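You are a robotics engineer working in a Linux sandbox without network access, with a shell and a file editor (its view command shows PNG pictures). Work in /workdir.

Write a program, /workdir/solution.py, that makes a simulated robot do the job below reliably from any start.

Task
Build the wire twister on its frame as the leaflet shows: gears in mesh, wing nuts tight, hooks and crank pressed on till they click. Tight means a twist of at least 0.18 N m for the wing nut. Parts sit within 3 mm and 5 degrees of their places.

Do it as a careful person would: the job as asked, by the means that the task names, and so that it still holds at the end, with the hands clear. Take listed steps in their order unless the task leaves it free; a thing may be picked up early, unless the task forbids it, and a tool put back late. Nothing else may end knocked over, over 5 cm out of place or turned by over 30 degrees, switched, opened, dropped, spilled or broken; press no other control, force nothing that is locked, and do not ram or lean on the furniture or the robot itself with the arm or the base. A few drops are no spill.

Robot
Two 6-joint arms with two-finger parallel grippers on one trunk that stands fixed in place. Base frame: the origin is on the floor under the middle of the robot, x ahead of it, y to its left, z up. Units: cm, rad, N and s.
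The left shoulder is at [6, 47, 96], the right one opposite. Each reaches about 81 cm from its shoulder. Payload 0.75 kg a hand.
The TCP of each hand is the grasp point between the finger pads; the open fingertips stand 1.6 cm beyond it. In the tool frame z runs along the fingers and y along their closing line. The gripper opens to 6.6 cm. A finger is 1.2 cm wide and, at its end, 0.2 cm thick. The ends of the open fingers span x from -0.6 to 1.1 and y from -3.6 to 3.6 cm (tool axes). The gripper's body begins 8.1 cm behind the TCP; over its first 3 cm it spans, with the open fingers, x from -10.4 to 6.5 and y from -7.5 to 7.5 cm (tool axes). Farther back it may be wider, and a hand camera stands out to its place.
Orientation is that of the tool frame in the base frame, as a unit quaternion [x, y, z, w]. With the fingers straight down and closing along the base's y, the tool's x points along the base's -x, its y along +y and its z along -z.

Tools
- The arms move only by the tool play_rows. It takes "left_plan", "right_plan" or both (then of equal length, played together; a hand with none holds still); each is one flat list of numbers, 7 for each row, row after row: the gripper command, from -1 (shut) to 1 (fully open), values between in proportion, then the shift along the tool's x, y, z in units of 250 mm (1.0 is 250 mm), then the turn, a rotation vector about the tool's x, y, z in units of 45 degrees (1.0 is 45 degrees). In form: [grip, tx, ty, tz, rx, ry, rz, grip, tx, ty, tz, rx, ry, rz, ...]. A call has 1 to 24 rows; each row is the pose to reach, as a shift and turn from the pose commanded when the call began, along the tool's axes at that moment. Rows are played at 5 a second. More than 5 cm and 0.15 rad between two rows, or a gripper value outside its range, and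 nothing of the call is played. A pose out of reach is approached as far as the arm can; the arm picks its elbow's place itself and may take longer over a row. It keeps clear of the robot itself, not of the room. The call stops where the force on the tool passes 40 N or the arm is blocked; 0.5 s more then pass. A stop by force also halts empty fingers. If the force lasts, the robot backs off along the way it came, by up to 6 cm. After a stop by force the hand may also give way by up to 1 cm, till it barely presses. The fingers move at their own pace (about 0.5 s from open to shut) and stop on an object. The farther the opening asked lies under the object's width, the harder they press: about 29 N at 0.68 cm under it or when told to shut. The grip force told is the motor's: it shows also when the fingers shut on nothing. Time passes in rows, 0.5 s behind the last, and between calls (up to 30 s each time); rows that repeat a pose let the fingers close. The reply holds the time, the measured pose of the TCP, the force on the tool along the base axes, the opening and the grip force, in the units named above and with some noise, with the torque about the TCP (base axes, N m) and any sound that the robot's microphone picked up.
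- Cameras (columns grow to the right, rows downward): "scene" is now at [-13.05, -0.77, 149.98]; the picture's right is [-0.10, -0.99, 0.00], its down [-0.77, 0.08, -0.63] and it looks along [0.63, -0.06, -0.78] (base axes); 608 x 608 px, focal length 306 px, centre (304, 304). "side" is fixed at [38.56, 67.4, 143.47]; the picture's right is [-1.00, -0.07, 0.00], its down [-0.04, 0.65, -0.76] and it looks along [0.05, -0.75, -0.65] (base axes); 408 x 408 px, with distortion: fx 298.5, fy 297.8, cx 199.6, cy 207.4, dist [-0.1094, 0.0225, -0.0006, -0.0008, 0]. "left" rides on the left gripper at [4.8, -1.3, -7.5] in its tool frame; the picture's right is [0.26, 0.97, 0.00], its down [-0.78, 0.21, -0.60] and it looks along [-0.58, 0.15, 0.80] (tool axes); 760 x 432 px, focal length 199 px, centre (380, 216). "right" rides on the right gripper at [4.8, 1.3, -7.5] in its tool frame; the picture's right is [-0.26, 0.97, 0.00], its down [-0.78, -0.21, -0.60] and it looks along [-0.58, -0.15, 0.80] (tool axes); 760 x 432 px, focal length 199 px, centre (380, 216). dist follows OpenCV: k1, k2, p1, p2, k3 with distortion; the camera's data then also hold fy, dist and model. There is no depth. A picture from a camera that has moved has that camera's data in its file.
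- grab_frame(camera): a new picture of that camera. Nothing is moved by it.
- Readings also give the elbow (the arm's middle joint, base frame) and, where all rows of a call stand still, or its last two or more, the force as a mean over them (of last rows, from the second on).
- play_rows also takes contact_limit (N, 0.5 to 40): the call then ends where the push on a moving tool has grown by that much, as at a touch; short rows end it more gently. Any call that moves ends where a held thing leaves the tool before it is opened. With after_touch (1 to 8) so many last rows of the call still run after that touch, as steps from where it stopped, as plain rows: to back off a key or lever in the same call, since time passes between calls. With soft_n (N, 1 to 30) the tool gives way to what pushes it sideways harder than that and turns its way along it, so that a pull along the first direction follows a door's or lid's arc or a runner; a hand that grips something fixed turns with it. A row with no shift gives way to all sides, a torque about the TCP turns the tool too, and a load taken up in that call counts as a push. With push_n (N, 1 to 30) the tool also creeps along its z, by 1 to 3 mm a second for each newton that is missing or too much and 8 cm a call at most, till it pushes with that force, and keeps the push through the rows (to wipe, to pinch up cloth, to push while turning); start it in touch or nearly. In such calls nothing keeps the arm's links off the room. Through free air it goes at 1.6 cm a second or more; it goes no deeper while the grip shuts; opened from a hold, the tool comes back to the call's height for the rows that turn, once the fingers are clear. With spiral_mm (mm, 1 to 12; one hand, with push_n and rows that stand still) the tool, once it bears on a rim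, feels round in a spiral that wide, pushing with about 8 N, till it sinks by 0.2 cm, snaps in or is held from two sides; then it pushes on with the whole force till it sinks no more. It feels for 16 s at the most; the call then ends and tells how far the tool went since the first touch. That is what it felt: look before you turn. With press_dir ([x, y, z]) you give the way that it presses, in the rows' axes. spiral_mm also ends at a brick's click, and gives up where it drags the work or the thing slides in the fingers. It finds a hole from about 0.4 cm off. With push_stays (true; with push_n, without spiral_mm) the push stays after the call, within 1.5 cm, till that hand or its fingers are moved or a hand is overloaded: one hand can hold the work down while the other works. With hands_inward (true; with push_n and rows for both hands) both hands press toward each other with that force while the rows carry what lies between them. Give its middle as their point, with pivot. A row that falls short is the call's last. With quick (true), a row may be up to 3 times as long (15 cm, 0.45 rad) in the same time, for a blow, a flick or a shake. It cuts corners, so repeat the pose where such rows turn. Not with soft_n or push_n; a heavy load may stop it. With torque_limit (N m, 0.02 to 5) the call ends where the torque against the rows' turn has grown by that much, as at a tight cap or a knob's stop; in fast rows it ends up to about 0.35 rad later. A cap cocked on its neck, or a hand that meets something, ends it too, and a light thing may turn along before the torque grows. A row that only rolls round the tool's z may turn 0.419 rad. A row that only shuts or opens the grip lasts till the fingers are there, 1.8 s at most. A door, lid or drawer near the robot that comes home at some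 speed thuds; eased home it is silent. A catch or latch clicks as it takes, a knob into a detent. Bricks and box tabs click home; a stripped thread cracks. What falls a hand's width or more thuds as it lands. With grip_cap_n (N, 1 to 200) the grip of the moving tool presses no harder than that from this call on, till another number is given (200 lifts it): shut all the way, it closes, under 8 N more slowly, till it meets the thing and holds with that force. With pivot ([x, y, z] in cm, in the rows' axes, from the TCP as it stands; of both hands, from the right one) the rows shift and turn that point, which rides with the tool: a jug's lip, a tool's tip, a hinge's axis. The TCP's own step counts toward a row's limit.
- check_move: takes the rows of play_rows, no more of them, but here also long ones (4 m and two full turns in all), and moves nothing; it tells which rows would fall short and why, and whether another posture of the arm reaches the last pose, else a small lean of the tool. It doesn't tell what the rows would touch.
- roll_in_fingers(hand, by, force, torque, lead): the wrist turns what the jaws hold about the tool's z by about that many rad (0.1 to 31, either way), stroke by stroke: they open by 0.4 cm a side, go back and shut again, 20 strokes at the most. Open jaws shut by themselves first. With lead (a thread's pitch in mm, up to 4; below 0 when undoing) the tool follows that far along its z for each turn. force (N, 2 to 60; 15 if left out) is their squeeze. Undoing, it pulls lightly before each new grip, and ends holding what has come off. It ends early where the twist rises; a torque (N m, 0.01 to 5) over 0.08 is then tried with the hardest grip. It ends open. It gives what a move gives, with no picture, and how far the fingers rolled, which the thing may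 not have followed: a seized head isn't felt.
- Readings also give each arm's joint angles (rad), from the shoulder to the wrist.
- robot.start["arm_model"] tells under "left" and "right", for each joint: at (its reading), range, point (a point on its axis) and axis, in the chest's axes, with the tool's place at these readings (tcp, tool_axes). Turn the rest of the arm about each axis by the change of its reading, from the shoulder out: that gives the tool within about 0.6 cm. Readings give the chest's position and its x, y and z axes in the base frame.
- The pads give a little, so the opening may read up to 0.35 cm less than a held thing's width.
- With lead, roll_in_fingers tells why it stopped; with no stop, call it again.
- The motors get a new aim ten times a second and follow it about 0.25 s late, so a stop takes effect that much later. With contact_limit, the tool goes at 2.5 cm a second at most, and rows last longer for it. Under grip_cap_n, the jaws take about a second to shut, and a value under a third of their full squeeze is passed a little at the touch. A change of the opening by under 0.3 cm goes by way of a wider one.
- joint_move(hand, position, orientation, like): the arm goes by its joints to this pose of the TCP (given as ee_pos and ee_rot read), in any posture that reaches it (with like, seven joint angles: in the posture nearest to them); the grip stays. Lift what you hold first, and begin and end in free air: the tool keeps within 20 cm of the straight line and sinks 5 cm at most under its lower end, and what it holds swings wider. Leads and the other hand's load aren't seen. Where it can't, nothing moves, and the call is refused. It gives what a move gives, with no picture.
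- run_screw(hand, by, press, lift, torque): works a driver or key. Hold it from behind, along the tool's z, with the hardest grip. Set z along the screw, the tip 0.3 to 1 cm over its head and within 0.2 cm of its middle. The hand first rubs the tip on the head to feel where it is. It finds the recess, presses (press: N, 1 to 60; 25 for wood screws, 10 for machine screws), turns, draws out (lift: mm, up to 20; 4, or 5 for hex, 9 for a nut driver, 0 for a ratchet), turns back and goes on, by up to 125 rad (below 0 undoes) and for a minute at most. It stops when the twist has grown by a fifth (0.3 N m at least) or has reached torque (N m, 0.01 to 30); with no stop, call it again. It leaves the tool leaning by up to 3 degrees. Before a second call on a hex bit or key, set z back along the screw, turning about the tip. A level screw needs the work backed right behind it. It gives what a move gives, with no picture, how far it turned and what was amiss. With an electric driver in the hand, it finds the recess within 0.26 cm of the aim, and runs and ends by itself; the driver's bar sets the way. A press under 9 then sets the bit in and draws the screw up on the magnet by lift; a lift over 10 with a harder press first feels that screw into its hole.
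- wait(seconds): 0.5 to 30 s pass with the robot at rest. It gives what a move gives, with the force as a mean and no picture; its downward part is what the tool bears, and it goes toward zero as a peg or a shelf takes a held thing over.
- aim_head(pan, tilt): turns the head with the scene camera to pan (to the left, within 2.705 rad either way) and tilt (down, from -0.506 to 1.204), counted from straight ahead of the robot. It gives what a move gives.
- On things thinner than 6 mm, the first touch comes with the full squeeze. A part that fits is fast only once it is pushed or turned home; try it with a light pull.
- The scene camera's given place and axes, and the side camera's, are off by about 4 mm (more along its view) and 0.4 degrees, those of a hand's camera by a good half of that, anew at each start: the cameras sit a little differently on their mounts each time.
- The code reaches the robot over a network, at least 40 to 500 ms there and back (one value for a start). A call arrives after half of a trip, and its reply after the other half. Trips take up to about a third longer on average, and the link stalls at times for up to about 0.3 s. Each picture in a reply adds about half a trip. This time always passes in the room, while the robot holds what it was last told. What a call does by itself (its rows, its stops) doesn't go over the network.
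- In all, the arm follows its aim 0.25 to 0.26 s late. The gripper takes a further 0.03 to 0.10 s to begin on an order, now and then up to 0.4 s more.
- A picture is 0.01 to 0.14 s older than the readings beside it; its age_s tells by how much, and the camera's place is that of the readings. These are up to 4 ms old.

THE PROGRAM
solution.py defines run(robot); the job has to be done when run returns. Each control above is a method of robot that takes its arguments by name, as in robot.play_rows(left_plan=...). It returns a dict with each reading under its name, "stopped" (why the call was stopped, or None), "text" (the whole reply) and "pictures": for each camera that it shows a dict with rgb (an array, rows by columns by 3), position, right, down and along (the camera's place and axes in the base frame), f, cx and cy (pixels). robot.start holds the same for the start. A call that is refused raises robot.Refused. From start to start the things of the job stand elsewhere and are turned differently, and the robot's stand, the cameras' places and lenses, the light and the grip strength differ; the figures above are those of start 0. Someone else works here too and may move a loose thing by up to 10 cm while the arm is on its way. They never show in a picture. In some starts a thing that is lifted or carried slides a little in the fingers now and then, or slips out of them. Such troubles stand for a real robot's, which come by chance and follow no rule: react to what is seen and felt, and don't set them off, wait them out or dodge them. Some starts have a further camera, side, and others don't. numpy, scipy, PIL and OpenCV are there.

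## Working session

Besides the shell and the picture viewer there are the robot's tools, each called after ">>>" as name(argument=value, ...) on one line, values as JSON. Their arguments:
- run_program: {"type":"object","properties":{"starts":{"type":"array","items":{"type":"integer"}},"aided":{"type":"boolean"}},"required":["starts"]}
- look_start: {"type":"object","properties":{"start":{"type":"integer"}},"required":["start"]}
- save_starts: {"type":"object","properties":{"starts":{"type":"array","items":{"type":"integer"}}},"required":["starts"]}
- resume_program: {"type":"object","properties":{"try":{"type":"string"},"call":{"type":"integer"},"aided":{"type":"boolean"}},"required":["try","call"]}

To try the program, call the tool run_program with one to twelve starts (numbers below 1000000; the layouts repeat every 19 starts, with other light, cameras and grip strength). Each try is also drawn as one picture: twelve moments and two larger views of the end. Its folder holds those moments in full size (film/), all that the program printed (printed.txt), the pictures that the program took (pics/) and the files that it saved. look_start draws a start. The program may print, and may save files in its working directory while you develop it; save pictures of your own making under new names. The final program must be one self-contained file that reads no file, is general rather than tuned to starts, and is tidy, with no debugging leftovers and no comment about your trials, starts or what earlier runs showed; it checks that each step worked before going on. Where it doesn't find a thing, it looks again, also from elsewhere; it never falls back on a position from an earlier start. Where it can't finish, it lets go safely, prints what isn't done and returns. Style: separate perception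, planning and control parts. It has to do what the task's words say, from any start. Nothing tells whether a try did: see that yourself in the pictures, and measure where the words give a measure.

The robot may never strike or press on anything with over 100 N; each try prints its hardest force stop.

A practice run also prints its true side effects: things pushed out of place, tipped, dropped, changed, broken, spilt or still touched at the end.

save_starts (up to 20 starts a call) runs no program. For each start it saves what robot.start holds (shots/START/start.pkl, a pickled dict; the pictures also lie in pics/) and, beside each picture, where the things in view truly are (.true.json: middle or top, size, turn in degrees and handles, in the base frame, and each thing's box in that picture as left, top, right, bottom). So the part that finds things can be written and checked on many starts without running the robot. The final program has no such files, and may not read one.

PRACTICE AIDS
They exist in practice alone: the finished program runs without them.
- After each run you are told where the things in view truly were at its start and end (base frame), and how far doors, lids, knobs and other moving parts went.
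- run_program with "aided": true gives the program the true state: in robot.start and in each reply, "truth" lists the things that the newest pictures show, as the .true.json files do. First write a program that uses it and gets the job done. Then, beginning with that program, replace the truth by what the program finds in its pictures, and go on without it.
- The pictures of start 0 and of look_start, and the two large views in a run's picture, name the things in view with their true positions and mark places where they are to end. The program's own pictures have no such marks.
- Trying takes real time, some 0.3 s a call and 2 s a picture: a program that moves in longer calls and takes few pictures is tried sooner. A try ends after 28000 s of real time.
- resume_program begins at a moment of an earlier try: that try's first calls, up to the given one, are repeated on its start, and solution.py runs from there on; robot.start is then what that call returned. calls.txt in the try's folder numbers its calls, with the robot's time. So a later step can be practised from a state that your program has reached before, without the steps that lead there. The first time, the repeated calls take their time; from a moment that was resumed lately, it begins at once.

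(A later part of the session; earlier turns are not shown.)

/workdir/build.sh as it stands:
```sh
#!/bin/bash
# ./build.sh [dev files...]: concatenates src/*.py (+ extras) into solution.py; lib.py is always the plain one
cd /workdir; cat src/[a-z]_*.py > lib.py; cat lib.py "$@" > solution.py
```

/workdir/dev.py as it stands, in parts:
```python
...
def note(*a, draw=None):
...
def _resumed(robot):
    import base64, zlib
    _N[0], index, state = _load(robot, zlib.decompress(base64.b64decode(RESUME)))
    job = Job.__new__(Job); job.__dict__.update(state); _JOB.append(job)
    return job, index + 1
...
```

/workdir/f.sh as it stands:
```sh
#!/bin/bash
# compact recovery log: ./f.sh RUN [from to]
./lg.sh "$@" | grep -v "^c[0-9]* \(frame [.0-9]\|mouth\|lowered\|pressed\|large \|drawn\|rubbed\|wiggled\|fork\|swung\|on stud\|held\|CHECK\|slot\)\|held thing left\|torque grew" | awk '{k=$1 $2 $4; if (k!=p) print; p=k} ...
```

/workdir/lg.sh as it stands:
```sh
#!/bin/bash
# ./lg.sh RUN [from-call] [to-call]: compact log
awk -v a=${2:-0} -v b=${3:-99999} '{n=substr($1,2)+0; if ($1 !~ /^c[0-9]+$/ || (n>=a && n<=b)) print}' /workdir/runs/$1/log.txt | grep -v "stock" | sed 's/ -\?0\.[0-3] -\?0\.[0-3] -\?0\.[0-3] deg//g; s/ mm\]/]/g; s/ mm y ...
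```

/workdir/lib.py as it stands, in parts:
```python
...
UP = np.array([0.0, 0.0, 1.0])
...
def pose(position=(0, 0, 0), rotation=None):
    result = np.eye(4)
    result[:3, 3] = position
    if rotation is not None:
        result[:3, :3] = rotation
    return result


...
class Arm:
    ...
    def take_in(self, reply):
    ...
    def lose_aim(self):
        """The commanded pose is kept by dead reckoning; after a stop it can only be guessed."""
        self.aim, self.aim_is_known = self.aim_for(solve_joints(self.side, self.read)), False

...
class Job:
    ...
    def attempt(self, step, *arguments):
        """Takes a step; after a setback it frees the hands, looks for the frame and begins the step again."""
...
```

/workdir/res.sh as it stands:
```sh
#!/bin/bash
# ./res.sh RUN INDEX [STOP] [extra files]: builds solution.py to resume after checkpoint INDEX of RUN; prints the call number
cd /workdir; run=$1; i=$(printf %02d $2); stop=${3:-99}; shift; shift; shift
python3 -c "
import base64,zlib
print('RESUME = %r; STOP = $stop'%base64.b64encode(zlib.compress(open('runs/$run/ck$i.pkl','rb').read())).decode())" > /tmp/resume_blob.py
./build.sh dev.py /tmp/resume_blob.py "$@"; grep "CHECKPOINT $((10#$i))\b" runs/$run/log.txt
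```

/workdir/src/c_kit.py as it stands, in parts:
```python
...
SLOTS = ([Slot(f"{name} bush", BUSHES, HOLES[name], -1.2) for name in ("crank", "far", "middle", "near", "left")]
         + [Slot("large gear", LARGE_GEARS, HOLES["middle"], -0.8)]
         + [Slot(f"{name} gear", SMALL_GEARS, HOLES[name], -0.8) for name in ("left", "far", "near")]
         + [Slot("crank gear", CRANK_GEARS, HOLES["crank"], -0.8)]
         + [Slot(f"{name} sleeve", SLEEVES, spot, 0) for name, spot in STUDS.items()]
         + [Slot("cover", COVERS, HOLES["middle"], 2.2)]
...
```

```bash
cd /workdir && cat src/a_geometry.py src/b_shapes.py src/c_kit.py
```

```text
"""Builds the wire twister of the leaflet on its frame.

The program has five parts: geometry (poses, arm kinematics, shapes of the kit), perception,
planning, control and the job itself. Units are cm, rad, N and s. A pose is a 4 x 4 matrix.
"""
import contextlib
import functools
import itertools
from dataclasses import dataclass, field

import cv2
import numpy as np
from scipy.optimize import least_squares
from scipy.spatial.transform import Rotation

# ======================================================================================
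# Geometry: poses
# ======================================================================================

DEG = np.pi / 180
UP = np.array([0.0, 0.0, 1.0])
LEVEL = np.array([1.0, 1.0, 0.0])


class Setback(Exception):
    """A step did not work out."""


class DeadEnd(Exception):
    """Trying again is of no use."""


def pose(position=(0, 0, 0), rotation=None):
    result = np.eye(4)
    result[:3, 3] = position
    if rotation is not None:
        result[:3, :3] = rotation
    return result


def turn(vector):
    return cv2.Rodrigues(np.array(vector, float))[0]


def turn_vector(rotation):
    return Rotation.from_matrix(rotation[:3, :3]).as_rotvec()


def about_z(angle):
    c, s = np.cos(angle), np.sin(angle)
    return np.array([[c, -s, 0], [s, c, 0], [0, 0, 1]])


def about_y(angle):
    c, s = np.cos(angle), np.sin(angle)
    return np.array([[c, 0, s], [0, 1, 0], [-s, 0, c]])


def inverse(frame):
    return pose(-frame[:3, :3].T @ frame[:3, 3], frame[:3, :3].T)


def apply(frame, points):
    return np.asarray(points, float) @ frame[:3, :3].T + frame[:3, 3]


def shifted(frame, shift):
    return pose(frame[:3, 3] + shift, frame[:3, :3])


def raised(frame, height):
    return shifted(frame, height * UP)


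def backed(tool, distance):
    """The tool's pose drawn back upward, square to its closing line."""
    return shifted(tool, distance * unit(UP - tool[2, 1] * tool[:3, 1]))


def upright(frame):
    return pose(frame[:3, 3], about_z(yaw_of(frame)))


def spun(frame, point, angle, axis=UP):
    """The pose turned about an axis through a point."""
    return pose(point, turn(angle * axis)) @ shifted(frame, -point)


def nudged(frame, change):
    """The pose shifted by change[:3] and turned about its origin by change[3:], in outer axes."""
    return pose(frame[:3, 3] + change[:3], turn(change[3:6]) @ frame[:3, :3])


def difference(goal, start):
    """The change that nudges start into goal."""
    return np.r_[goal[:3, 3] - start[:3, 3], turn_vector(goal[:3, :3] @ start[:3, :3].T)]


def between(start, end, share):
    return nudged(start, share * difference(end, start))


def yaw_of(frame):
    return np.arctan2(frame[1, 0] - frame[0, 1], frame[0, 0] + frame[1, 1])


def lean_of(frame):
    return np.arccos(np.clip(frame[2, 2], -1, 1))


def spacing(a, b):
    """Level distance between two poses."""
    return np.linalg.norm(a[:2, 3] - b[:2, 3])


def wrap(angle, period=2 * np.pi):
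    return (angle + period / 2) % period - period / 2


def unit(vectors):
    return vectors / np.maximum(np.linalg.norm(vectors, axis=-1, keepdims=True), 1e-9)


def ramp(value, low, high):
    return np.clip((value - low) / (high - low), 0, 1)


def ring(radius, height, count, centre=(0, 0)):
    angles = np.arange(count) * 2 * np.pi / count
    return np.c_[centre[0] + radius * np.cos(angles), centre[1] + radius * np.sin(angles),
                 np.full(count, height)]


# ======================================================================================
# Geometry: the arms
# ======================================================================================

SHOULDERS = {"left": np.array([6.0, 47.0, 96.0]), "right": np.array([6.0, -47.0, 96.0])}
JOINT_SIGNS = {"left": np.array([-1, 1, 1, -1, 1, -1]), "right": np.ones(6)}
UPPER_ARM = np.array([5.95, 0.0, 30.0])
FOREARM = 30.0
HAND_LENGTH = 19.97
FINGERS_DOWN = np.diag([-1.0, 1.0, -1.0])
FULL_OPENING = 6.6


def links(joints):
    """Elbow, wrist and TCP (from the shoulder), the joint axes and the tool's rotation."""
    base = about_z(joints[0])
    forearm = base @ about_y(joints[1] + joints[2])
    rolled = forearm @ about_z(joints[3])
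    hand = rolled @ about_y(joints[4])
    elbow = base @ about_y(joints[1]) @ UPPER_ARM
    wrist = elbow + FOREARM * forearm[:, 2]
    points = np.array([elbow, wrist, wrist + HAND_LENGTH * hand[:, 2]])
    axes = np.array([UP, base[:, 1], base[:, 1], forearm[:, 2], rolled[:, 1], hand[:, 2]])
    return points, axes, hand @ about_z(joints[5])


def forward(side, joints):
    points, _, rotation = links(joints)
    return pose(SHOULDERS[side] + points[2], rotation)


def jacobian(joints):
    """Shift and turn of the tool (rows) for a turn of each joint (columns)."""
    (elbow, wrist, tcp), axes, _ = links(joints)
    pivots = np.array([0 * UP, 0 * UP, elbow, wrist, wrist, wrist])
    return np.c_[np.cross(axes, tcp - pivots), axes].T


def solve_joints(side, tool):
    """Joint angles of the elbow-up posture; out of reach, the elbow is straight."""
    wrist = tool[:3, 3] - HAND_LENGTH * tool[:3, 2] - SHOULDERS[side]
    upper, offset = np.linalg.norm(UPPER_ARM), np.arctan2(UPPER_ARM[0], UPPER_ARM[2])
    bend = np.arccos(np.clip((wrist @ wrist - upper ** 2 - FOREARM ** 2) / (2 * upper * FOREARM), -1, 1))
    base = np.arctan2(wrist[1], wrist[0])
    shoulder = (np.arctan2(np.hypot(*wrist[:2]), wrist[2]) - offset
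                - np.arctan2(FOREARM * np.sin(bend), upper + FOREARM * np.cos(bend)))
    rest = (about_z(base) @ about_y(shoulder + bend + offset)).T @ tool[:3, :3]
    return np.array([base, shoulder, bend + offset, np.arctan2(rest[1, 2], rest[0, 2]),
                     np.arccos(np.clip(rest[2, 2], -1, 1)), np.arctan2(rest[2, 1], -rest[2, 0])])


def gravity_levers(joints):
    """For each joint the lever (m) with which the weight beyond it turns it."""
    (elbow, wrist, tcp), axes, _ = links(joints)
    beyond = np.array([0 * UP, (elbow + wrist) / 4 + tcp / 2, 0.4 * wrist + 0.6 * tcp - elbow,
                       tcp - wrist, tcp - wrist, 0 * UP])
    return (axes[:, 1] * beyond[:, 0] - axes[:, 0] * beyond[:, 1]) / 100


def hand_rotation(azimuth, tilt):
    """Fingers down, closing level, their tips swung out toward the azimuth by the tilt."""
    return about_z(azimuth) @ about_y(-tilt) @ FINGERS_DOWN


def azimuth_of(tool):
    return np.arctan2(-tool[0, 1], tool[1, 1])


def span(side, place):
    return np.linalg.norm(SHOULDERS[side] - place[:3, 3])


def nearer_side(place):
    return min(SHOULDERS, key=lambda side: span(side, place))


def bearing(side, point):
    return np.arctan2(point[1] - SHOULDERS[side][1], point[0] - SHOULDERS[side][0])


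# ======================================================================================
# Geometry: shapes, as far as their edges show in a picture
# ======================================================================================

class Lathe:
    """An upright solid of revolution; its profile lists (radius, height) from the bottom up."""

    def __init__(self, profile, centre=(0, 0), rims=None, step=0.22):
        self.radii, self.heights = np.array(profile, float).T
        self.centre, self.step = np.array(centre, float), step
        self.rims = profile if rims is None else rims

    def edges(self):
        return [circle_edge(radius, height, self.centre, self.step) for radius, height in self.rims]

    def silhouette(self, eye):
        away = eye[:2] - self.centre
        distance, azimuth = np.linalg.norm(away), np.arctan2(away[1], away[0])
        found = []
        for r0, r1, z0, z1 in zip(self.radii, self.radii[1:], self.heights, self.heights[1:]):
            if z1 - z0 < self.step:
                continue
            cosine = (r0 + (r1 - r0) / (z1 - z0) * (eye[2] - z0)) / max(distance, 1e-6)
            if abs(cosine) < 1:
                for angle in azimuth + np.arccos(cosine) * np.array([-1, 1]):
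                    out = np.array([np.cos(angle), np.sin(angle)])
                    found.append(line_edge(np.r_[self.centre + r0 * out, z0],
                                           np.r_[self.centre + r1 * out, z1], self.step))
        return found

    def contains(self, points):
        radius = np.interp(points[..., 2], self.heights, self.radii, left=0, right=0)
        between = (points[..., 2] > self.heights[0] + 0.02) & (points[..., 2] < self.heights[-1] - 0.02)
        return between & (np.linalg.norm(points[..., :2] - self.centre, axis=-1) < radius - 0.02)


class Prism:
    """A polygon drawn out between two heights, in axes that may be turned against the shape's."""
    GRID = 0.02

    def __init__(self, polygon, bottom, top, axes=np.eye(3), step=0.22, faces=(0, 1), corners=True):
        self.polygon, self.levels = np.array(polygon, float), (bottom, top)
        self.axes, self.step, self.faces, self.corners = axes, step, faces, corners
        self.origin = self.polygon.min(0) - 3 * self.GRID
        cells = np.round((self.polygon - self.origin) / self.GRID).astype(np.int32)
        mask = cv2.fillPoly(np.zeros(cells.max(0)[::-1] + 4, np.uint8), [cells], 1)
        self.mask = cv2.erode(mask, np.ones((3, 3))).astype(bool)

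    def edges(self):
        found = []
        for a, b in zip(self.polygon, np.roll(self.polygon, -1, 0)):
            found += [line_edge(np.r_[a, self.levels[face]], np.r_[b, self.levels[face]], self.step)
                      for face in self.faces]
            if self.corners:
                found.append(line_edge(np.r_[a, self.levels[0]], np.r_[a, self.levels[1]], self.step))
        return [(points @ self.axes.T, tangents @ self.axes.T) for points, tangents in found]

    def silhouette(self, eye):
        return []

    def contains(self, points):
        local = points @ self.axes
        cells = np.clip(np.round((local[..., :2] - self.origin) / self.GRID).astype(int),
                        0, np.array(self.mask.shape[::-1]) - 1)
        return (self.mask[cells[..., 1], cells[..., 0]]
                & (local[..., 2] > self.levels[0] + 0.02) & (local[..., 2] < self.levels[1] - 0.02))


class Mounted:
    """A solid set at a place within a greater shape. One that is not drawn only hides others."""

    def __init__(self, solid, place, drawn):
        self.solid, self.place, self.back, self.drawn = solid, place, inverse(place), drawn

    def edges(self):
        return moved_edges(self.solid.edges(), self.place) if self.drawn else []

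    def silhouette(self, eye):
        return moved_edges(self.solid.silhouette(apply(self.back, eye)), self.place) if self.drawn else []

    def contains(self, points):
        return self.solid.contains(apply(self.back, points))


def moved_edges(edges, place):
    return [(apply(place, points), tangents @ place[:3, :3].T) for points, tangents in edges]


def circle_edge(radius, height, centre=(0, 0), step=0.22):
    points = ring(radius, height, max(10, int(2 * np.pi * radius / step)), centre)
    return points, unit(np.cross(UP, points - np.r_[centre, height]))


def line_edge(start, end, step=0.22):
    start, end = np.array(start, float), np.array(end, float)
    count = max(1, round(np.linalg.norm(end - start) / step))
    return (start + np.outer((np.arange(count) + 0.5) / count, end - start),
            np.tile(unit(end - start), (count, 1)))


def rectangle(x0, x1, y0, y1):
    return [(x0, y0), (x1, y0), (x1, y1), (x0, y1)]


class Shape:
    """Solids, further edges on them (marks) and spots of known colour (paint)."""
    SIGHT_STEPS = np.geomspace(0.08, 6, 22)

    def __init__(self, name, solids, marks=(), paint=None, period=0.0, slack=0.65, clarity=0.75, core=None):
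        self.name, self.solids, self.marks, self.paint = name, solids, list(marks), paint or {}
        self.period = period  # the turn after which it looks the same; 0 for a round thing
        self.slack = slack  # how far from its origin the middle of its colour may seem to be
        self.clarity = clarity  # the share of its edges and colours that a good picture shows
        self.core = core  # a round piece of it, which can be found before its turn is known
        self.edges = [edge for solid in solids for edge in solid.edges()] + self.marks

    def contains(self, points):
        inside = np.zeros(points.shape[:-1], bool)
        for solid in self.solids:
            inside |= solid.contains(points)
        return inside

    def in_sight(self, points, eye):
        rays = points[:, None] + unit(eye - points)[:, None] * self.SIGHT_STEPS[:, None]
        return ~self.contains(rays).any(1)

    def contour(self, eye):
        """Points and tangents of the edges that are seen from the eye, all in the shape's axes."""
        edges = self.edges + [edge for solid in self.solids for edge in solid.silhouette(eye)]
        points, tangents = (np.vstack(column) for column in zip(*edges))
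        seen = self.in_sight(points, eye)
        seen &= np.abs(np.sum(tangents * unit(eye - points), axis=1)) < 0.97
        return points[seen], tangents[seen]


# ======================================================================================
# Geometry: the kit and the fingers
# ======================================================================================

TABLE_HEIGHT = 74.0
BOARD_HEIGHT = 2.6
STAND_HEIGHT = 1.9  # of the rack and the tray in which bushes and gears are laid out
TABLE_TOP = ((19, 80), (-65, 58))  # the stretch of table, in x and y, that the arms work over
DECK = (-1982.0, 0, 2000.0, 82.5)  # the robot's own deck, as the rim of a vast cylinder: x, y, radius, top
KIT_AREA = ((21, 78), (-58, 44))  # the part of it on which the kit may be laid out

# The frame's origin is on top of its board, over the middle hole; x points away from the robot.
# A part's origin is the middle of its underside.
HOLES = {"middle": (0, 0), "left": (0, 4.26), "far": (3.689, -2.13), "near": (-3.689, -2.13),
         "crank": (0, -4.86)}
STUDS = {"far": (4.7, 5.12), "near": (-4.7, -8.18)}
STUD_HEIGHT = 3.75
THREAD_PITCH = 0.125
GEAR_MODULE = 0.3
GEAR_PIN = 1.4
WHEEL_TOP = 2.33
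COVER_THICKNESS = 0.8
BOARD_SIDES = (-6.6, 6.6, -10.29, 7.29)
COVER_SIDES = (-6.2, 6.2, -9.7, 6.7)


def stud(centre):
    return Lathe([(0.39, 0), (0.39, STUD_HEIGHT - 0.1), (0.29, STUD_HEIGHT)], centre,
                 rims=[(0.39, 0), (0.29, STUD_HEIGHT)], step=0.3)


def gear_shape(name, teeth, radius, height, colour):
    pitch = GEAR_MODULE * teeth / 2
    tooth = np.array([(pitch - 0.38, -0.21), (pitch, -0.2), (pitch + 0.3, -0.09),
                      (pitch + 0.3, 0.09), (pitch, 0.2), (pitch - 0.38, 0.21)])
    outline = np.vstack([tooth @ about_z(2 * np.pi * k / teeth)[:2, :2].T for k in range(teeth)])
    shaft = Lathe([(radius, WHEEL_TOP), (radius, height - 0.2), (radius - 0.17, height)],
                  rims=[(radius, WHEEL_TOP), (radius - 0.17, height)])
    return Shape(name, [Prism(outline, GEAR_PIN, WHEEL_TOP, corners=False), shaft],
                 paint={colour: ring(pitch - 0.55, WHEEL_TOP, 12), f"not {colour}": ring(pitch + 1.2, GEAR_PIN, 12)},
                 period=2 * np.pi / teeth, slack=0.4 + 0.25 * pitch, clarity=0.55)


def nut_shape():
    wing = np.array([(0.75, 0.38), (1.8, 0.9), (1.8, 1.9), (1.55, 2.1), (1.1, 2.1), (0.66, 1.15)])
    upright = np.array([[1.0, 0, 0], [0, 0, -1], [0, 1, 0]])
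    wings = [Prism(wing * [sign, 1], -0.19, 0.19, upright, corners=False) for sign in (1, -1)]
    hub = Shape("hub", [Lathe([(0.83, 0), (0.67, 1.15)])], [circle_edge(0.42, 1.15)])
    return Shape("wing nut", hub.solids + wings, hub.marks, period=np.pi, slack=0.9, clarity=0.55, core=hub,
                 paint={"steel": ring(0.45, 1.15, 8), "table": ring(2.4, 0, 12)})


FRAME = Shape("frame",
              [Prism(rectangle(*BOARD_SIDES), -2.0, 0, step=0.6, faces=(1,), corners=False)]
              + [stud(centre) for centre in STUDS.values()],
              [circle_edge(0.72, 0, centre) for centre in HOLES.values()],
              paint={"pale": ring(5.9, 0, 16, (0, -1.5)), "not pale": ring(12, -BOARD_HEIGHT, 16, (0, -1.5))},
              period=2 * np.pi, slack=3.5, clarity=0.7)
BUSH = Shape("bush", [Lathe([(0.7, 0.9), (0.7, 1.2), (1.0, 1.2), (1.0, 1.8)], rims=[(1.0, 1.2), (1.0, 1.8)])],
             [circle_edge(0.54, 1.8)], paint={"brass": ring(0.7, 1.8, 8), "not brass": ring(1.9, 0.8, 12), "not table": ring(1.6, 1.2, 12)})
LARGE_GEAR = gear_shape("large gear", 18, 0.6, 4.1, "lemon")
CRANK_GEAR = gear_shape("crank gear", 14, 0.7, 4.9, "red")
SMALL_GEAR = gear_shape("small gear", 10, 0.6, 4.9, "white")
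SLEEVE = Shape("sleeve", [Lathe([(0.9, 0), (0.9, 2.2)])], [circle_edge(0.54, 2.2)],
               paint={"steel": ring(0.7, 2.2, 8), "table": ring(2.0, 0, 12)}, slack=1.2, clarity=0.88)
KNOB = Lathe([(1.2, 1.0), (1.2, 2.4), (1.1, 2.5)], rims=[(1.2, 1.0), (1.15, 2.47)])
COVER = Shape("cover", [KNOB],
              Prism(rectangle(*COVER_SIDES), 0, COVER_THICKNESS, step=0.7, corners=False).edges()
              + [circle_edge(0.66, COVER_THICKNESS, HOLES[name], 0.4) for name in HOLES if name != "middle"],
              paint={"black": ring(0.6, 2.2, 8), "not black": ring(2.6, 0.8, 12)},
              period=2 * np.pi, slack=1.0, clarity=0.5, core=Shape("knob", [KNOB]))
NUT = nut_shape()
HOOK = Shape("hook", [Lathe([(0.93, 0), (0.93, 1.6), (0.4, 2.1)], rims=[(0.93, 0), (0.93, 1.6)])],
             paint={"blue": ring(0.55, 1.3, 8), "not blue": ring(2.0, 0, 12)})
CRANK_HUB = Lathe([(1.08, 0), (1.08, 1.45)])
CRANK = Shape("crank", [CRANK_HUB, Prism(rectangle(0.8, 3.0, -0.58, 0.58), 0.1, 0.75),
                        Lathe([(0.66, 1.1), (0.66, 3.5), (0.45, 3.7)], (2.42, 0), rims=[(0.45, 3.7)])],
              paint={"black": ring(0.5, 1.1, 8), "not black": ring(2.2, 0, 12), "red": ring(0.3, 3.3, 4, (2.42, 0))},
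              period=2 * np.pi, slack=1.4, clarity=0.62, core=Shape("hub", [CRANK_HUB]))


def whole(shape, colour, body, solids=(), marks=(), clarity=0.6):
    """The shape with the pieces that are hidden while it is laid out; body lists points inside its coloured piece."""
    return Shape(shape.name, shape.solids + list(solids), shape.marks + list(marks), {colour: np.vstack(body)},
                 shape.period, clarity=clarity)


def whole_gear(shape, colour, radius):
    pin = Lathe([(0.29, 0), (0.43, 0.17), (0.43, GEAR_PIN)], rims=[(0.32, 0), (0.43, GEAR_PIN)])
    return whole(shape, colour, [ring(radius, (GEAR_PIN + WHEEL_TOP) / 2, 12)], [pin], clarity=0.5)


WHOLE = {
    BUSH: whole(BUSH, "brass", [ring(0.5, 0.4, 6), ring(0.75, 1.5, 8)],
                [Lathe([(0.62, 0), (0.7, 0.1), (0.7, 1.0)], rims=[(0.68, 0.05), (0.7, 1.2)])], [circle_edge(0.46, 0)]),
    LARGE_GEAR: whole_gear(LARGE_GEAR, "lemon", 1.9),
    CRANK_GEAR: whole_gear(CRANK_GEAR, "red", 1.5),
    SMALL_GEAR: whole_gear(SMALL_GEAR, "white", 1.0),
    SLEEVE: whole(SLEEVE, "metal", [ring(0.6, 0.5, 6), ring(0.6, 1.7, 6)], marks=[circle_edge(0.54, 0)]),
    COVER: whole(COVER, "black", [ring(0.8, 1.8, 8)], clarity=0.45),
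    NUT: whole(NUT, "metal", [ring(0.5, 0.6, 4), ring(1.3, 1.3, 2)], marks=[circle_edge(0.42, 0)], clarity=0.5),
    HOOK: whole(HOOK, "blue", [ring(0.6, 0.4, 6), ring(0.6, 1.4, 6)],
                [Lathe([(0.13, 2.1), (0.13, 2.65)], rims=[], step=0.1)], [circle_edge(0.65, 0), circle_edge(0.93, 1.17, step=0.4)]),
    CRANK: whole(CRANK, "red", [ring(0.4, z, 4, (2.42, 0)) for z in (1.7, 3.1)], clarity=0.5)}


# The ways in which fingers close on a part: turns that bring their closing line from y to its place.
ACROSS_AXIS = [about_z(angle) for angle in np.arange(0, 360, 10) * DEG]
ALONG_X = [about_z(sign * np.pi / 2) for sign in (1, -1)]
ALONG_Y = [about_z(0), about_z(np.pi)]
ALONG_AXIS = [about_y(np.pi / 2) @ way for way in ALONG_X]


@dataclass(eq=False)
class Kind:
    """A sort of part, and how it is taken and put in."""
    shape: Shape
    count: int
    width: float  # between the fingers
    tips: float  # height of the fingertips over its underside when they hold it
    depth: float  # how far it slides into or onto its place
    pillars: tuple  # upright cylinders (x, y, radius, height) that it fills
    handles: tuple  # where it can be taken however it lies: x, height, width and the ways of closing
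    stand: float = 0.0  # how far the stand that it is laid out in reaches round it; 0 for none
    sideways: float = None  # how far the hand's azimuth may be from its own x (None: any way)
    facing: float = 0.0  # the turn from its own x to that azimuth
    swing: float = 0.0  # how far it is turned clockwise at its place

    @property
    def height(self):
        return max(pillar[3] for pillar in self.pillars)

    @property
    def radius(self):
        return max(np.hypot(x, y) + radius for x, y, radius, _ in self.pillars)

    @property
    def hull(self):
        """Points round all of it."""
        return np.vstack([ring(radius, z, 8, (x, y)) for x, y, radius, height in self.pillars for z in (0, height)])

    def outline(self):
        """Points on its edges."""
        return np.vstack([points for points, _ in WHOLE[self.shape].edges])

    @property
    def rest(self):
        """The height of its underside over the table where it is laid out."""
        return 0.6 if self.stand else 0.0


def slab(x0, x1, y0, y1, height):
    """Upright cylinders that about fill a rectangle."""
    return tuple((x, y, 2.3, height) for x in np.linspace(x0 + 1.9, x1 - 1.9, 4) for y in np.linspace(y0 + 1.9, y1 - 1.9, 5))


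def gear_kind(shape, count, width, tips, radius, height):
    handles = ((0, height - 0.5, width, ACROSS_AXIS), (0, height - 1.0, width, ACROSS_AXIS), (0, 0.5, 0.9, ACROSS_AXIS),
               (0, (GEAR_PIN + WHEEL_TOP) / 2, 2 * radius, ACROSS_AXIS if radius < 2.6 else ()))
    return Kind(shape, count, width, tips, GEAR_PIN, ((0, 0, radius, WHEEL_TOP), (0, 0, width / 2, height)), handles, stand=4.2)


BUSHES = Kind(BUSH, 5, 2.0, 1.15, 1.2, ((0, 0, 1.0, 1.8),),
              ((0, 1.5, 2.0, ACROSS_AXIS), (0, 0.4, 1.4, ACROSS_AXIS), (0, 0.9, 1.8, ALONG_AXIS)), stand=2.4)
LARGE_GEARS = gear_kind(LARGE_GEAR, 1, 1.2, 2.6, 3.0, 4.1)
CRANK_GEARS = gear_kind(CRANK_GEAR, 1, 1.4, 2.9, 2.4, 4.9)
SMALL_GEARS = gear_kind(SMALL_GEAR, 3, 1.2, 2.9, 1.8, 4.9)
SLEEVES = Kind(SLEEVE, 2, 1.8, 0.6, STUD_HEIGHT, ((0, 0, 0.9, 2.2),),
               ((0, 1.2, 1.8, ACROSS_AXIS), (0, 1.1, 2.2, ALONG_AXIS)))
COVERS = Kind(COVER, 1, 2.4, 1.15, 1.7, ((0, 0, 1.2, 2.5),) + slab(*COVER_SIDES, COVER_THICKNESS),
              ((0, 1.8, 2.4, ACROSS_AXIS),))
NUTS = Kind(NUT, 2, 3.6, 0.65, 0.75, ((0, 0, 0.85, 1.15), (1.2, 0, 0.6, 2.1), (-1.2, 0, 0.6, 2.1)),
            ((0, 1.3, 3.6, ALONG_X), (0, 0.55, 1.55, ALONG_Y), (0, 0.58, 1.15, ALONG_AXIS)),
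            sideways=0.0, facing=np.pi / 2, swing=50 * DEG)
HOOKS = Kind(HOOK, 3, 1.86, 0.55, 1.0, ((0, 0, 0.93, 2.1), (0, 0, 0.75, 4.1)), ((0, 0.9, 1.86, ACROSS_AXIS),))
CRANKS = Kind(CRANK, 1, 2.16, 0.5, 1.0, ((0, 0, 1.08, 1.45), (1.5, 0, 0.65, 0.75), (2.42, 0, 0.7, 3.7)),
              ((0, 0.8, 2.16, ACROSS_AXIS), (2.42, 2.6, 1.32, ACROSS_AXIS), (0, 0.72, 1.45, ALONG_AXIS)), sideways=15 * DEG)
KINDS = (BUSHES, LARGE_GEARS, CRANK_GEARS, SMALL_GEARS, SLEEVES, COVERS, NUTS, HOOKS, CRANKS)
MESHING = (SMALL_GEARS, CRANK_GEARS)
KEYED = MESHING + (COVERS,)
CLICKING = (HOOKS, CRANKS)


@dataclass(eq=False)
class Slot:
    """A place on the frame, and the kind of part that belongs there."""
    name: str
    kind: Kind
    spot: tuple
    height: float


COVER_TOP = 2.2 + COVER_THICKNESS
SLOTS = ([Slot(f"{name} bush", BUSHES, HOLES[name], -1.2) for name in ("crank", "far", "middle", "near", "left")]
         + [Slot("large gear", LARGE_GEARS, HOLES["middle"], -0.8)]
         + [Slot(f"{name} gear", SMALL_GEARS, HOLES[name], -0.8) for name in ("left", "far", "near")]
         + [Slot("crank gear", CRANK_GEARS, HOLES["crank"], -0.8)]
         + [Slot(f"{name} sleeve", SLEEVES, spot, 0) for name, spot in STUDS.items()]
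         + [Slot("cover", COVERS, HOLES["middle"], 2.2)]
         + [Slot(f"{name} wing nut", NUTS, STUDS[name], COVER_TOP) for name in ("near", "far")]
         + [Slot(f"{name} hook", HOOKS, HOLES[name], COVER_TOP + 0.1) for name in ("left", "far", "near")]
         + [Slot("crank", CRANKS, HOLES["crank"], COVER_TOP + 0.1)])


@dataclass(eq=False)
class Part:
    kind: Kind
    place: np.ndarray
    score: float = 1.0
    astray: bool = False  # whether it has fallen, and may lie in any way and on anything

    @property
    def shape(self):
        return WHOLE[self.kind.shape] if self.astray else self.kind.shape

    @property
    def bottom(self):
        return apply(self.place, self.kind.outline)[:, 2].min()

    @property
    def middle(self):
        """The middle of its coloured piece."""
        (_, body), = WHOLE[self.kind.shape].paint.items()
        return apply(self.place, body.mean(0))


def assembly_shape(parts):
    """The frame with these parts on it, whose places are in its axes. Teeth, wings and sleeves have play."""
    solids, marks = list(FRAME.solids), list(FRAME.marks)
    for part in parts:
        solids += [Mounted(solid, part.place, isinstance(solid, Lathe) and part.kind is not SLEEVES)
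                   for solid in part.kind.shape.solids]
        marks += moved_edges(part.kind.shape.marks, part.place) if part.kind in (BUSHES, COVERS) else []
    return Shape("frame", solids, marks, FRAME.paint, FRAME.period, FRAME.slack, FRAME.clarity)


# One finger in the tool's axes, with y counted outward from its pad; the tips are off the TCP in x.
FINGER_TIP = np.array([(-0.15, 0, 1.57), (0.8, 0, 1.57), (-0.15, 0.27, 1.57), (0.8, 0.27, 1.57)])
BETWEEN_TIPS = FINGER_TIP[:2].mean(0)
FINGER_HULLS = [
    np.vstack([FINGER_TIP, [(-2.6, 0.65, -5.2), (-2.6, 2.6, -5.2), (1.87, 0.55, -3.6), (1.87, 2.5, -3.6),
                            (1.6, 0.65, -5.4), (1.6, 2.8, -5.4)]]),
    np.array([(x, y, z) for x, z in ((1.8, -3.5), (2.35, -3.85), (2.62, -4.4), (2.55, -5.0), (1.7, -5.6))
              for y in (0.68, 3.0)]),
    np.array([(x, y, z) for x in (-2.7, 1.9) for y in (0.75, 3.1) for z in (-5.2, -7.2)])]
FINGER_EDGES = [((-0.15, 0, 1.57), (-1.23, 0.29, -1.43)), ((-0.15, 0, 1.57), (0.8, 0, 1.57)),
                ((0.8, 0.27, 1.57), (1.42, 1.54, -1.43))]
FINGER_RAIL = np.array([(x, y, z) for x in (-3, -9) for y in (-12, 12) for z in (-5.6, -7.3)])


def on_fingers(points, opening):
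    """Points of the one finger, set on the two fingers of a gripper that is so far open."""
    return [(np.array(points) + [0, opening / 2, 0]) * [1, sign, 1] for sign in (1, -1)]


def hand_hulls(opening):
    return [hull for piece in FINGER_HULLS for hull in on_fingers(piece, opening)] + [FINGER_RAIL]


def in_fingers_way(points, opening):
    """Whether any of these points of the tool's axes is met by fingers that come in and close to this opening."""
    x, y, back = points[:, 0], points[:, 1], BETWEEN_TIPS[2] + 0.15 - points[:, 2]
    return np.any((back > 0) & (np.abs(y) > opening / 2 + 0.15) & (x > -0.3 - 0.36 * back) & (x < 0.95 + 0.25 * back))


def finger_shape(opening):
    return Shape("fingers", [], [line_edge(*ends, 0.15) for edge in FINGER_EDGES for ends in on_fingers(edge, opening)])
```

```bash
cd /workdir && ./lg.sh 037_start53 416 430 | grep PLAN; ./lg.sh 037_start52 112 125 | grep PLAN
cat > /tmp/x_rk.py <<'EOF'

def experiment(robot):
    job, index = _resumed(robot); _N[0] = CALL
    for h in job.hands.values():
        h.take_in(robot.start); h.lose_aim(); h.grip = h.opening
    b = job.bench; slot = SLOTS[len(job.done)]
    gone = min((p for p in b.loose if p.kind is slot.kind), key=lambda p: np.linalg.norm(p.place[:2, 3] - TAKEN))
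    b.loose.remove(gone); b.lost = pose(LOST); b.stale = True
    if FORCE: b.mishaps.append(pose(LOST))
    job.TRIES = 3
    _fetch = job.fetch
    try:
        job.attempt(job.install, slot); note("INSTALLED")
    except (Setback, DeadEnd) as e: note("GAVE UP", e)
EOF
```

```text
c418 PLAN wing nut right [ 6. 23.3 6. ] .38 [34.47 -8.58 74.01] [ 52.59 -10.72 79.6 ]
c112 PLAN bush right [36. 65.32 36. ] 1.03 [35.4 16.99 74.55] [52.27 -5.91 75.34]
```

```bash
cd /workdir && echo "CALL=430; TAKEN=(34.47,-8.58); LOST=(50.47,-9.52,80); FORCE=False" > /tmp/x_p.py && ./res.sh 037_start53 14 99 /tmp/x_p.py /tmp/x_rk.py; sed -n 426,433p runs/037_start53/calls.txt
```

```text
c416 CHECKPOINT 14 t=988 cpu=174 rss=318
426 1011.6 s play_rows
427 1016.0 s play_rows
428 1017.9 s play_rows
429 1019.8 s play_rows
430 1021.0 s play_rows
431 1022.1 s play_rows
432 1023.4 s play_rows
433 1025.5 s play_rows
```

>>> resume_program(try="037_start53", call=430, aided=true)

```text
start 53: the program ran to its end; ended at 2740 s after 411 calls; force stops 1, the hardest at 50 N; side effects: none; picture: runs/038_start53/film.png
truly, at the start (base frame, cm): flanged bush middle [42.3, 15.2, 75.5], turned -124.0 degrees; flanged bush middle [39.6, 11.0, 75.5], turned -124.0 degrees; flanged bush middle [36.8, 6.9, 75.5], turned -124.0 degrees; flanged bush middle [34.0, 2.7, 75.5], turned -124.0 degrees; flanged bush middle [31.2, -1.4, 75.5], turned -124.0 degrees; large gear middle [67.3, -25.1, 76.6], turned -104.0 degrees; small gear middle [58.1, -21.4, 77.0], turned -104.0 degrees; small gear middle [60.0, -27.9, 77.0], turned -104.0 degrees; small gear middle [55.3, -32.7, 77.0], turned -104.0 degrees; crank gear middle [65.2, -33.7, 77.0], turned -104.0 degrees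; spacer sleeve middle [52.9, 33.5, 75.1], turned -104.0 degrees; spacer sleeve middle [64.9, 28.3, 75.1], turned -67.0 degrees; gear cover middle [59.6, 15.8, 75.2], turned -102.0 degrees; wing nut middle [33.8, -9.2, 75.0], turned -67.0 degrees; wing nut middle [42.7, -18.8, 75.0], turned -98.0 degrees; wire hook middle [47.8, -35.1, 76.1], turned -80.0 degrees
truly, at the end (base frame, cm): flanged bush middle [56.5, 0.7, 76.3], turned -88.0 degrees; flanged bush middle [60.2, -5.6, 76.3], turned -149.0 degrees; flanged bush middle [56.5, -8.4, 76.3], turned -146.0 degrees; flanged bush middle [56.5, -3.5, 76.3], turned -146.0 degrees; flanged bush middle [52.8, -5.7, 76.3], turned -132.0 degrees; large gear middle [56.5, -3.5, 77.8], turned -77.0 degrees; small gear middle [56.5, 0.7, 78.2], turned -55.0 degrees; small gear middle [60.2, -5.6, 78.2], turned -105.0 degrees; small gear middle [52.8, -5.7, 78.2], turned -84.0 degrees; crank gear middle [56.5, -8.4, 78.3], turned -45.0 degrees; spacer sleeve middle [40.4, -13.6, 74.9], turned -129.0 degrees; spacer sleeve middle [61.2, 1.6, 77.7], turned -138.0 degrees; gear cover middle [56.5, -5.1, 79.7], turned -90.0 degrees; wing nut middle [46.0, -6.5, 74.7], turned -122.0 degrees; wing nut middle [42.7, -18.8, 75.0], turned -98.0 degrees; wire hook middle [47.8, -35.1, 76.1], turned -80.0 degrees
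Setback: a wing nut will not stand up.
Setback: a wing nut will not stand up.
```

```bash
cd /workdir && ./f.sh 038_start53 | head -120
```

```text
c444 hints wing nut [50.47 -9.52 76.01] ((.42 [ 41.22 -12.77 75.51]) (.36 [46.47 -6.27 74.91]) (.18 [ 50.97 -12.52 76.71]))
c452 stray [ 40.97 -13.02 75.51] .38 83.72 [ 40.26 -12.1 74.99] #5
c461 stray [45.97 -6.52 74.91] .93 100.70 [47.35 -6.5 74.82] #8 T(-15.5 -2.0 -15.2 tilt 98)
c497 RAKE right [47.37 -5.67 77.07] [-3.23 1.34 . ] 5.00
c501 raked [4.7 -.7 5.2 mm .3 -.7 -.3 deg]
c510 stray [46.05 -6.62 74.91] .84 100.11 [47.33 -6.47 74.8 ] #11 T(-15.3 -2.3 -15.0 tilt 98)
c510 RAKE right [47.34 -5.65 77.05] [-3.23 1.34 . ] 5.00
c514 raked [4.9 -.4 5.3 mm .2 -.5 -.2 deg]
c523 stray [46.03 -6.6 74.91] .89 99.34 [47.34 -6.45 74.82] #14 T(-15.4 -2.5 -15.2 tilt 98)
c523 RAKE right [47.34 -5.64 77.07] [-3.23 1.34 . ] 5.00
c527 raked [5.1 -.8 5.8 mm .3 -.5 -.2 deg]
c536 stray [46.03 -6.59 74.91] .83 99.13 [47.35 -6.43 74.77] #17 T(-15.5 -2.7 -14.7 tilt 98)
c536 RAKE right [47.35 -5.62 77.02] [-3.23 1.34 . ] 5.00
c540 raked [4.6 -.7 5.7 mm .5 -.5 -.4 deg]
c549 stray [46.04 -6.57 74.91] .77 102.15 [47.4 -6.46 74.81] #20 T(-16.0 -2.4 -15.1 tilt 98)
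c549 RAKE right [47.42 -5.63 77.06] [-3.23 1.34 . ] 5.00
c553 raked [4.6 -1.4 5.3 mm .3 -.6 -.1 deg]
c562 stray [46.11 -6.58 74.91] .79 99.78 [47.38 -6.39 74.81] #23 T(-14.8 -3.1 -15.1 tilt 98)
c562 RAKE right [47.37 -5.58 77.06] [-3.23 1.34 . ] 5.00
c566 raked [5.5 -2.3 5.8 mm .5 -.5 -.4 deg]
c575 stray [46.06 -6.54 74.91] .84 99.99 [47.4 -6.39 74.83] #26 T(-15.0 -3.1 -15.3 tilt 98)
c575 RAKE right [47.39 -5.59 77.09] [-3.23 1.34 . ] 5.00
c579 raked [4.4 -1.9 5.8]
c588 stray [46.08 -6.54 74.91] .77 102.98 [47.46 -6.39 74.83] #29 T(-15.6 -2.1 -15.3 tilt 98)
c588 SETBACK a wing nut will not stand up
c622 RAKE right [47.48 -5.58 77.07] [-3.23 1.34 . ] 5.00
c627 raked [4.6 -1.2 5.3 mm .2 -.7 -.5 deg]
c636 stray [45.91 -6.53 74.91] .78 98.71 [47.4 -6.37 74.79] #33 T(-15.0 -2.3 -14.9 tilt 98)
c636 RAKE right [47.39 -5.57 77.04] [-3.23 1.34 . ] 5.00
c640 raked [5.0 -1.6 5.0 mm .3 -.6 -.3 deg]
c649 stray [46.07 -6.52 74.91] .84 102.34 [47.45 -6.37 74.83] #36 T(-15.5 -2.3 -15.3 tilt 98)
c649 RAKE right [47.46 -5.57 77.08] [-3.23 1.34 . ] 5.00
c653 raked [4.9 -1.3 5.5 mm .4 -.4 -.2 deg]
c662 stray [46.15 -6.52 74.91] .81 99.68 [47.44 -6.32 74.81] #39 T(-15.4 -2.8 -15.1 tilt 98)
c662 RAKE right [47.42 -5.53 77.06] [-3.23 1.34 . ] 5.00
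c666 raked [5.7 -1.9 5.8 mm .2 -.6 -.3 deg]
c675 stray [46.11 -6.49 74.91] .82 99.38 [47.44 -6.32 74.8 ] #42 T(-15.4 -2.8 -15.0 tilt 98)
c675 RAKE right [47.43 -5.53 77.05] [-3.23 1.34 . ] 5.00
c679 raked [5.5 -1.4 5.5 mm .4 -.4 -.2 deg]
c688 stray [46.11 -6.49 74.91] .86 98.46 [47.47 -6.28 74.79] #45 T(-15.7 -3.2 -14.9 tilt 98)
c688 RAKE right [47.45 -5.49 77.05] [-3.23 1.34 . ] 5.00
c692 raked [5.4 -1.3 5.2 mm .5 -.6 -.1 deg]
c701 stray [46.14 -6.44 74.91] .82 99.77 [47.43 -6.28 74.82] #48 T(-15.3 -3.2 -15.2 tilt 98)
c701 RAKE right [47.42 -5.49 77.07] [-3.23 1.34 . ] 5.00
c705 raked [5.6 -1.0 5.3 mm .5 -.6 -.5 deg]
c714 stray [46.11 -6.44 74.91] .84 99.92 [47.48 -6.27 74.8 ] #51 T(-15.8 -3.3 -15.0 tilt 98)
c714 SETBACK a wing nut will not stand up
c748 RAKE right [47.47 -5.48 77.06] [-3.23 1.34 . ] 5.00
c753 raked [4.2 -1.0 4.8 mm .1 -.5 -.2 deg]
c762 stray [46.16 -6.44 74.91] .85 98.80 [47.47 -6.27 74.82] #55 T(-15.7 -3.3 -15.2 tilt 98)
c762 RAKE right [47.45 -5.48 77.07] [-3.23 1.34 . ] 5.00
c767 raked [4.3 -1.6 4.3 mm .2 -.5 -.1 deg]
c776 stray [46.14 -6.44 74.91] .83 98.11 [47.49 -6.24 74.82] #58 T(-14.9 -2.6 -15.2 tilt 98)
c776 RAKE right [47.48 -5.45 77.07] [-3.23 1.34 . ] 5.00
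c780 raked [4.4 -2.3 4.4 mm .2 -.6 -.5 deg]
c789 stray [46.16 -6.4 74.91] .84 99.28 [47.52 -6.22 74.82] #61 T(-15.2 -2.8 -15.2 tilt 98)
c789 RAKE right [47.5 -5.45 77.07] [-3.23 1.34 . ] 5.00
c793 raked [5.1 -2.1 3.7 mm .1 -.4 -.3 deg]
c802 stray [46.19 -6.4 74.91] .87 100.54 [47.51 -6.22 74.83] #64 T(-15.1 -2.8 -15.3 tilt 98)
c802 RAKE right [47.5 -5.44 77.08] [-3.23 1.34 . ] 5.00
c806 raked [4.6 -2.6 3.8 mm 0 -.4 -.3 deg]
c815 stray [45.93 -6.64 74.91] .76 99.69 [47.52 -6.22 74.81] #67 T(-15.2 -2.8 -15.1 tilt 98)
c815 RAKE right [47.5 -5.45 77.06] [-3.23 1.34 . ] 5.00
c819 raked [4.7 -3.6 3.9]
c828 stray [46.18 -6.4 74.91] .80 97.57 [47.5 -6.22 74.81] #70 T(-15.0 -2.8 -15.1 tilt 98)
c828 RAKE right [47.48 -5.43 77.07] [-3.23 1.34 . ] 5.00
c832 raked [4.9 -1.6 4.6 mm .2 -.3 -.4 deg]
c841 stray [45.92 -6.63 74.91] .81 99.01 [47.53 -6.19 74.81] #73 T(-15.3 -3.1 -15.1 tilt 98)
c841 GAVE UP a wing nut will not stand up
```

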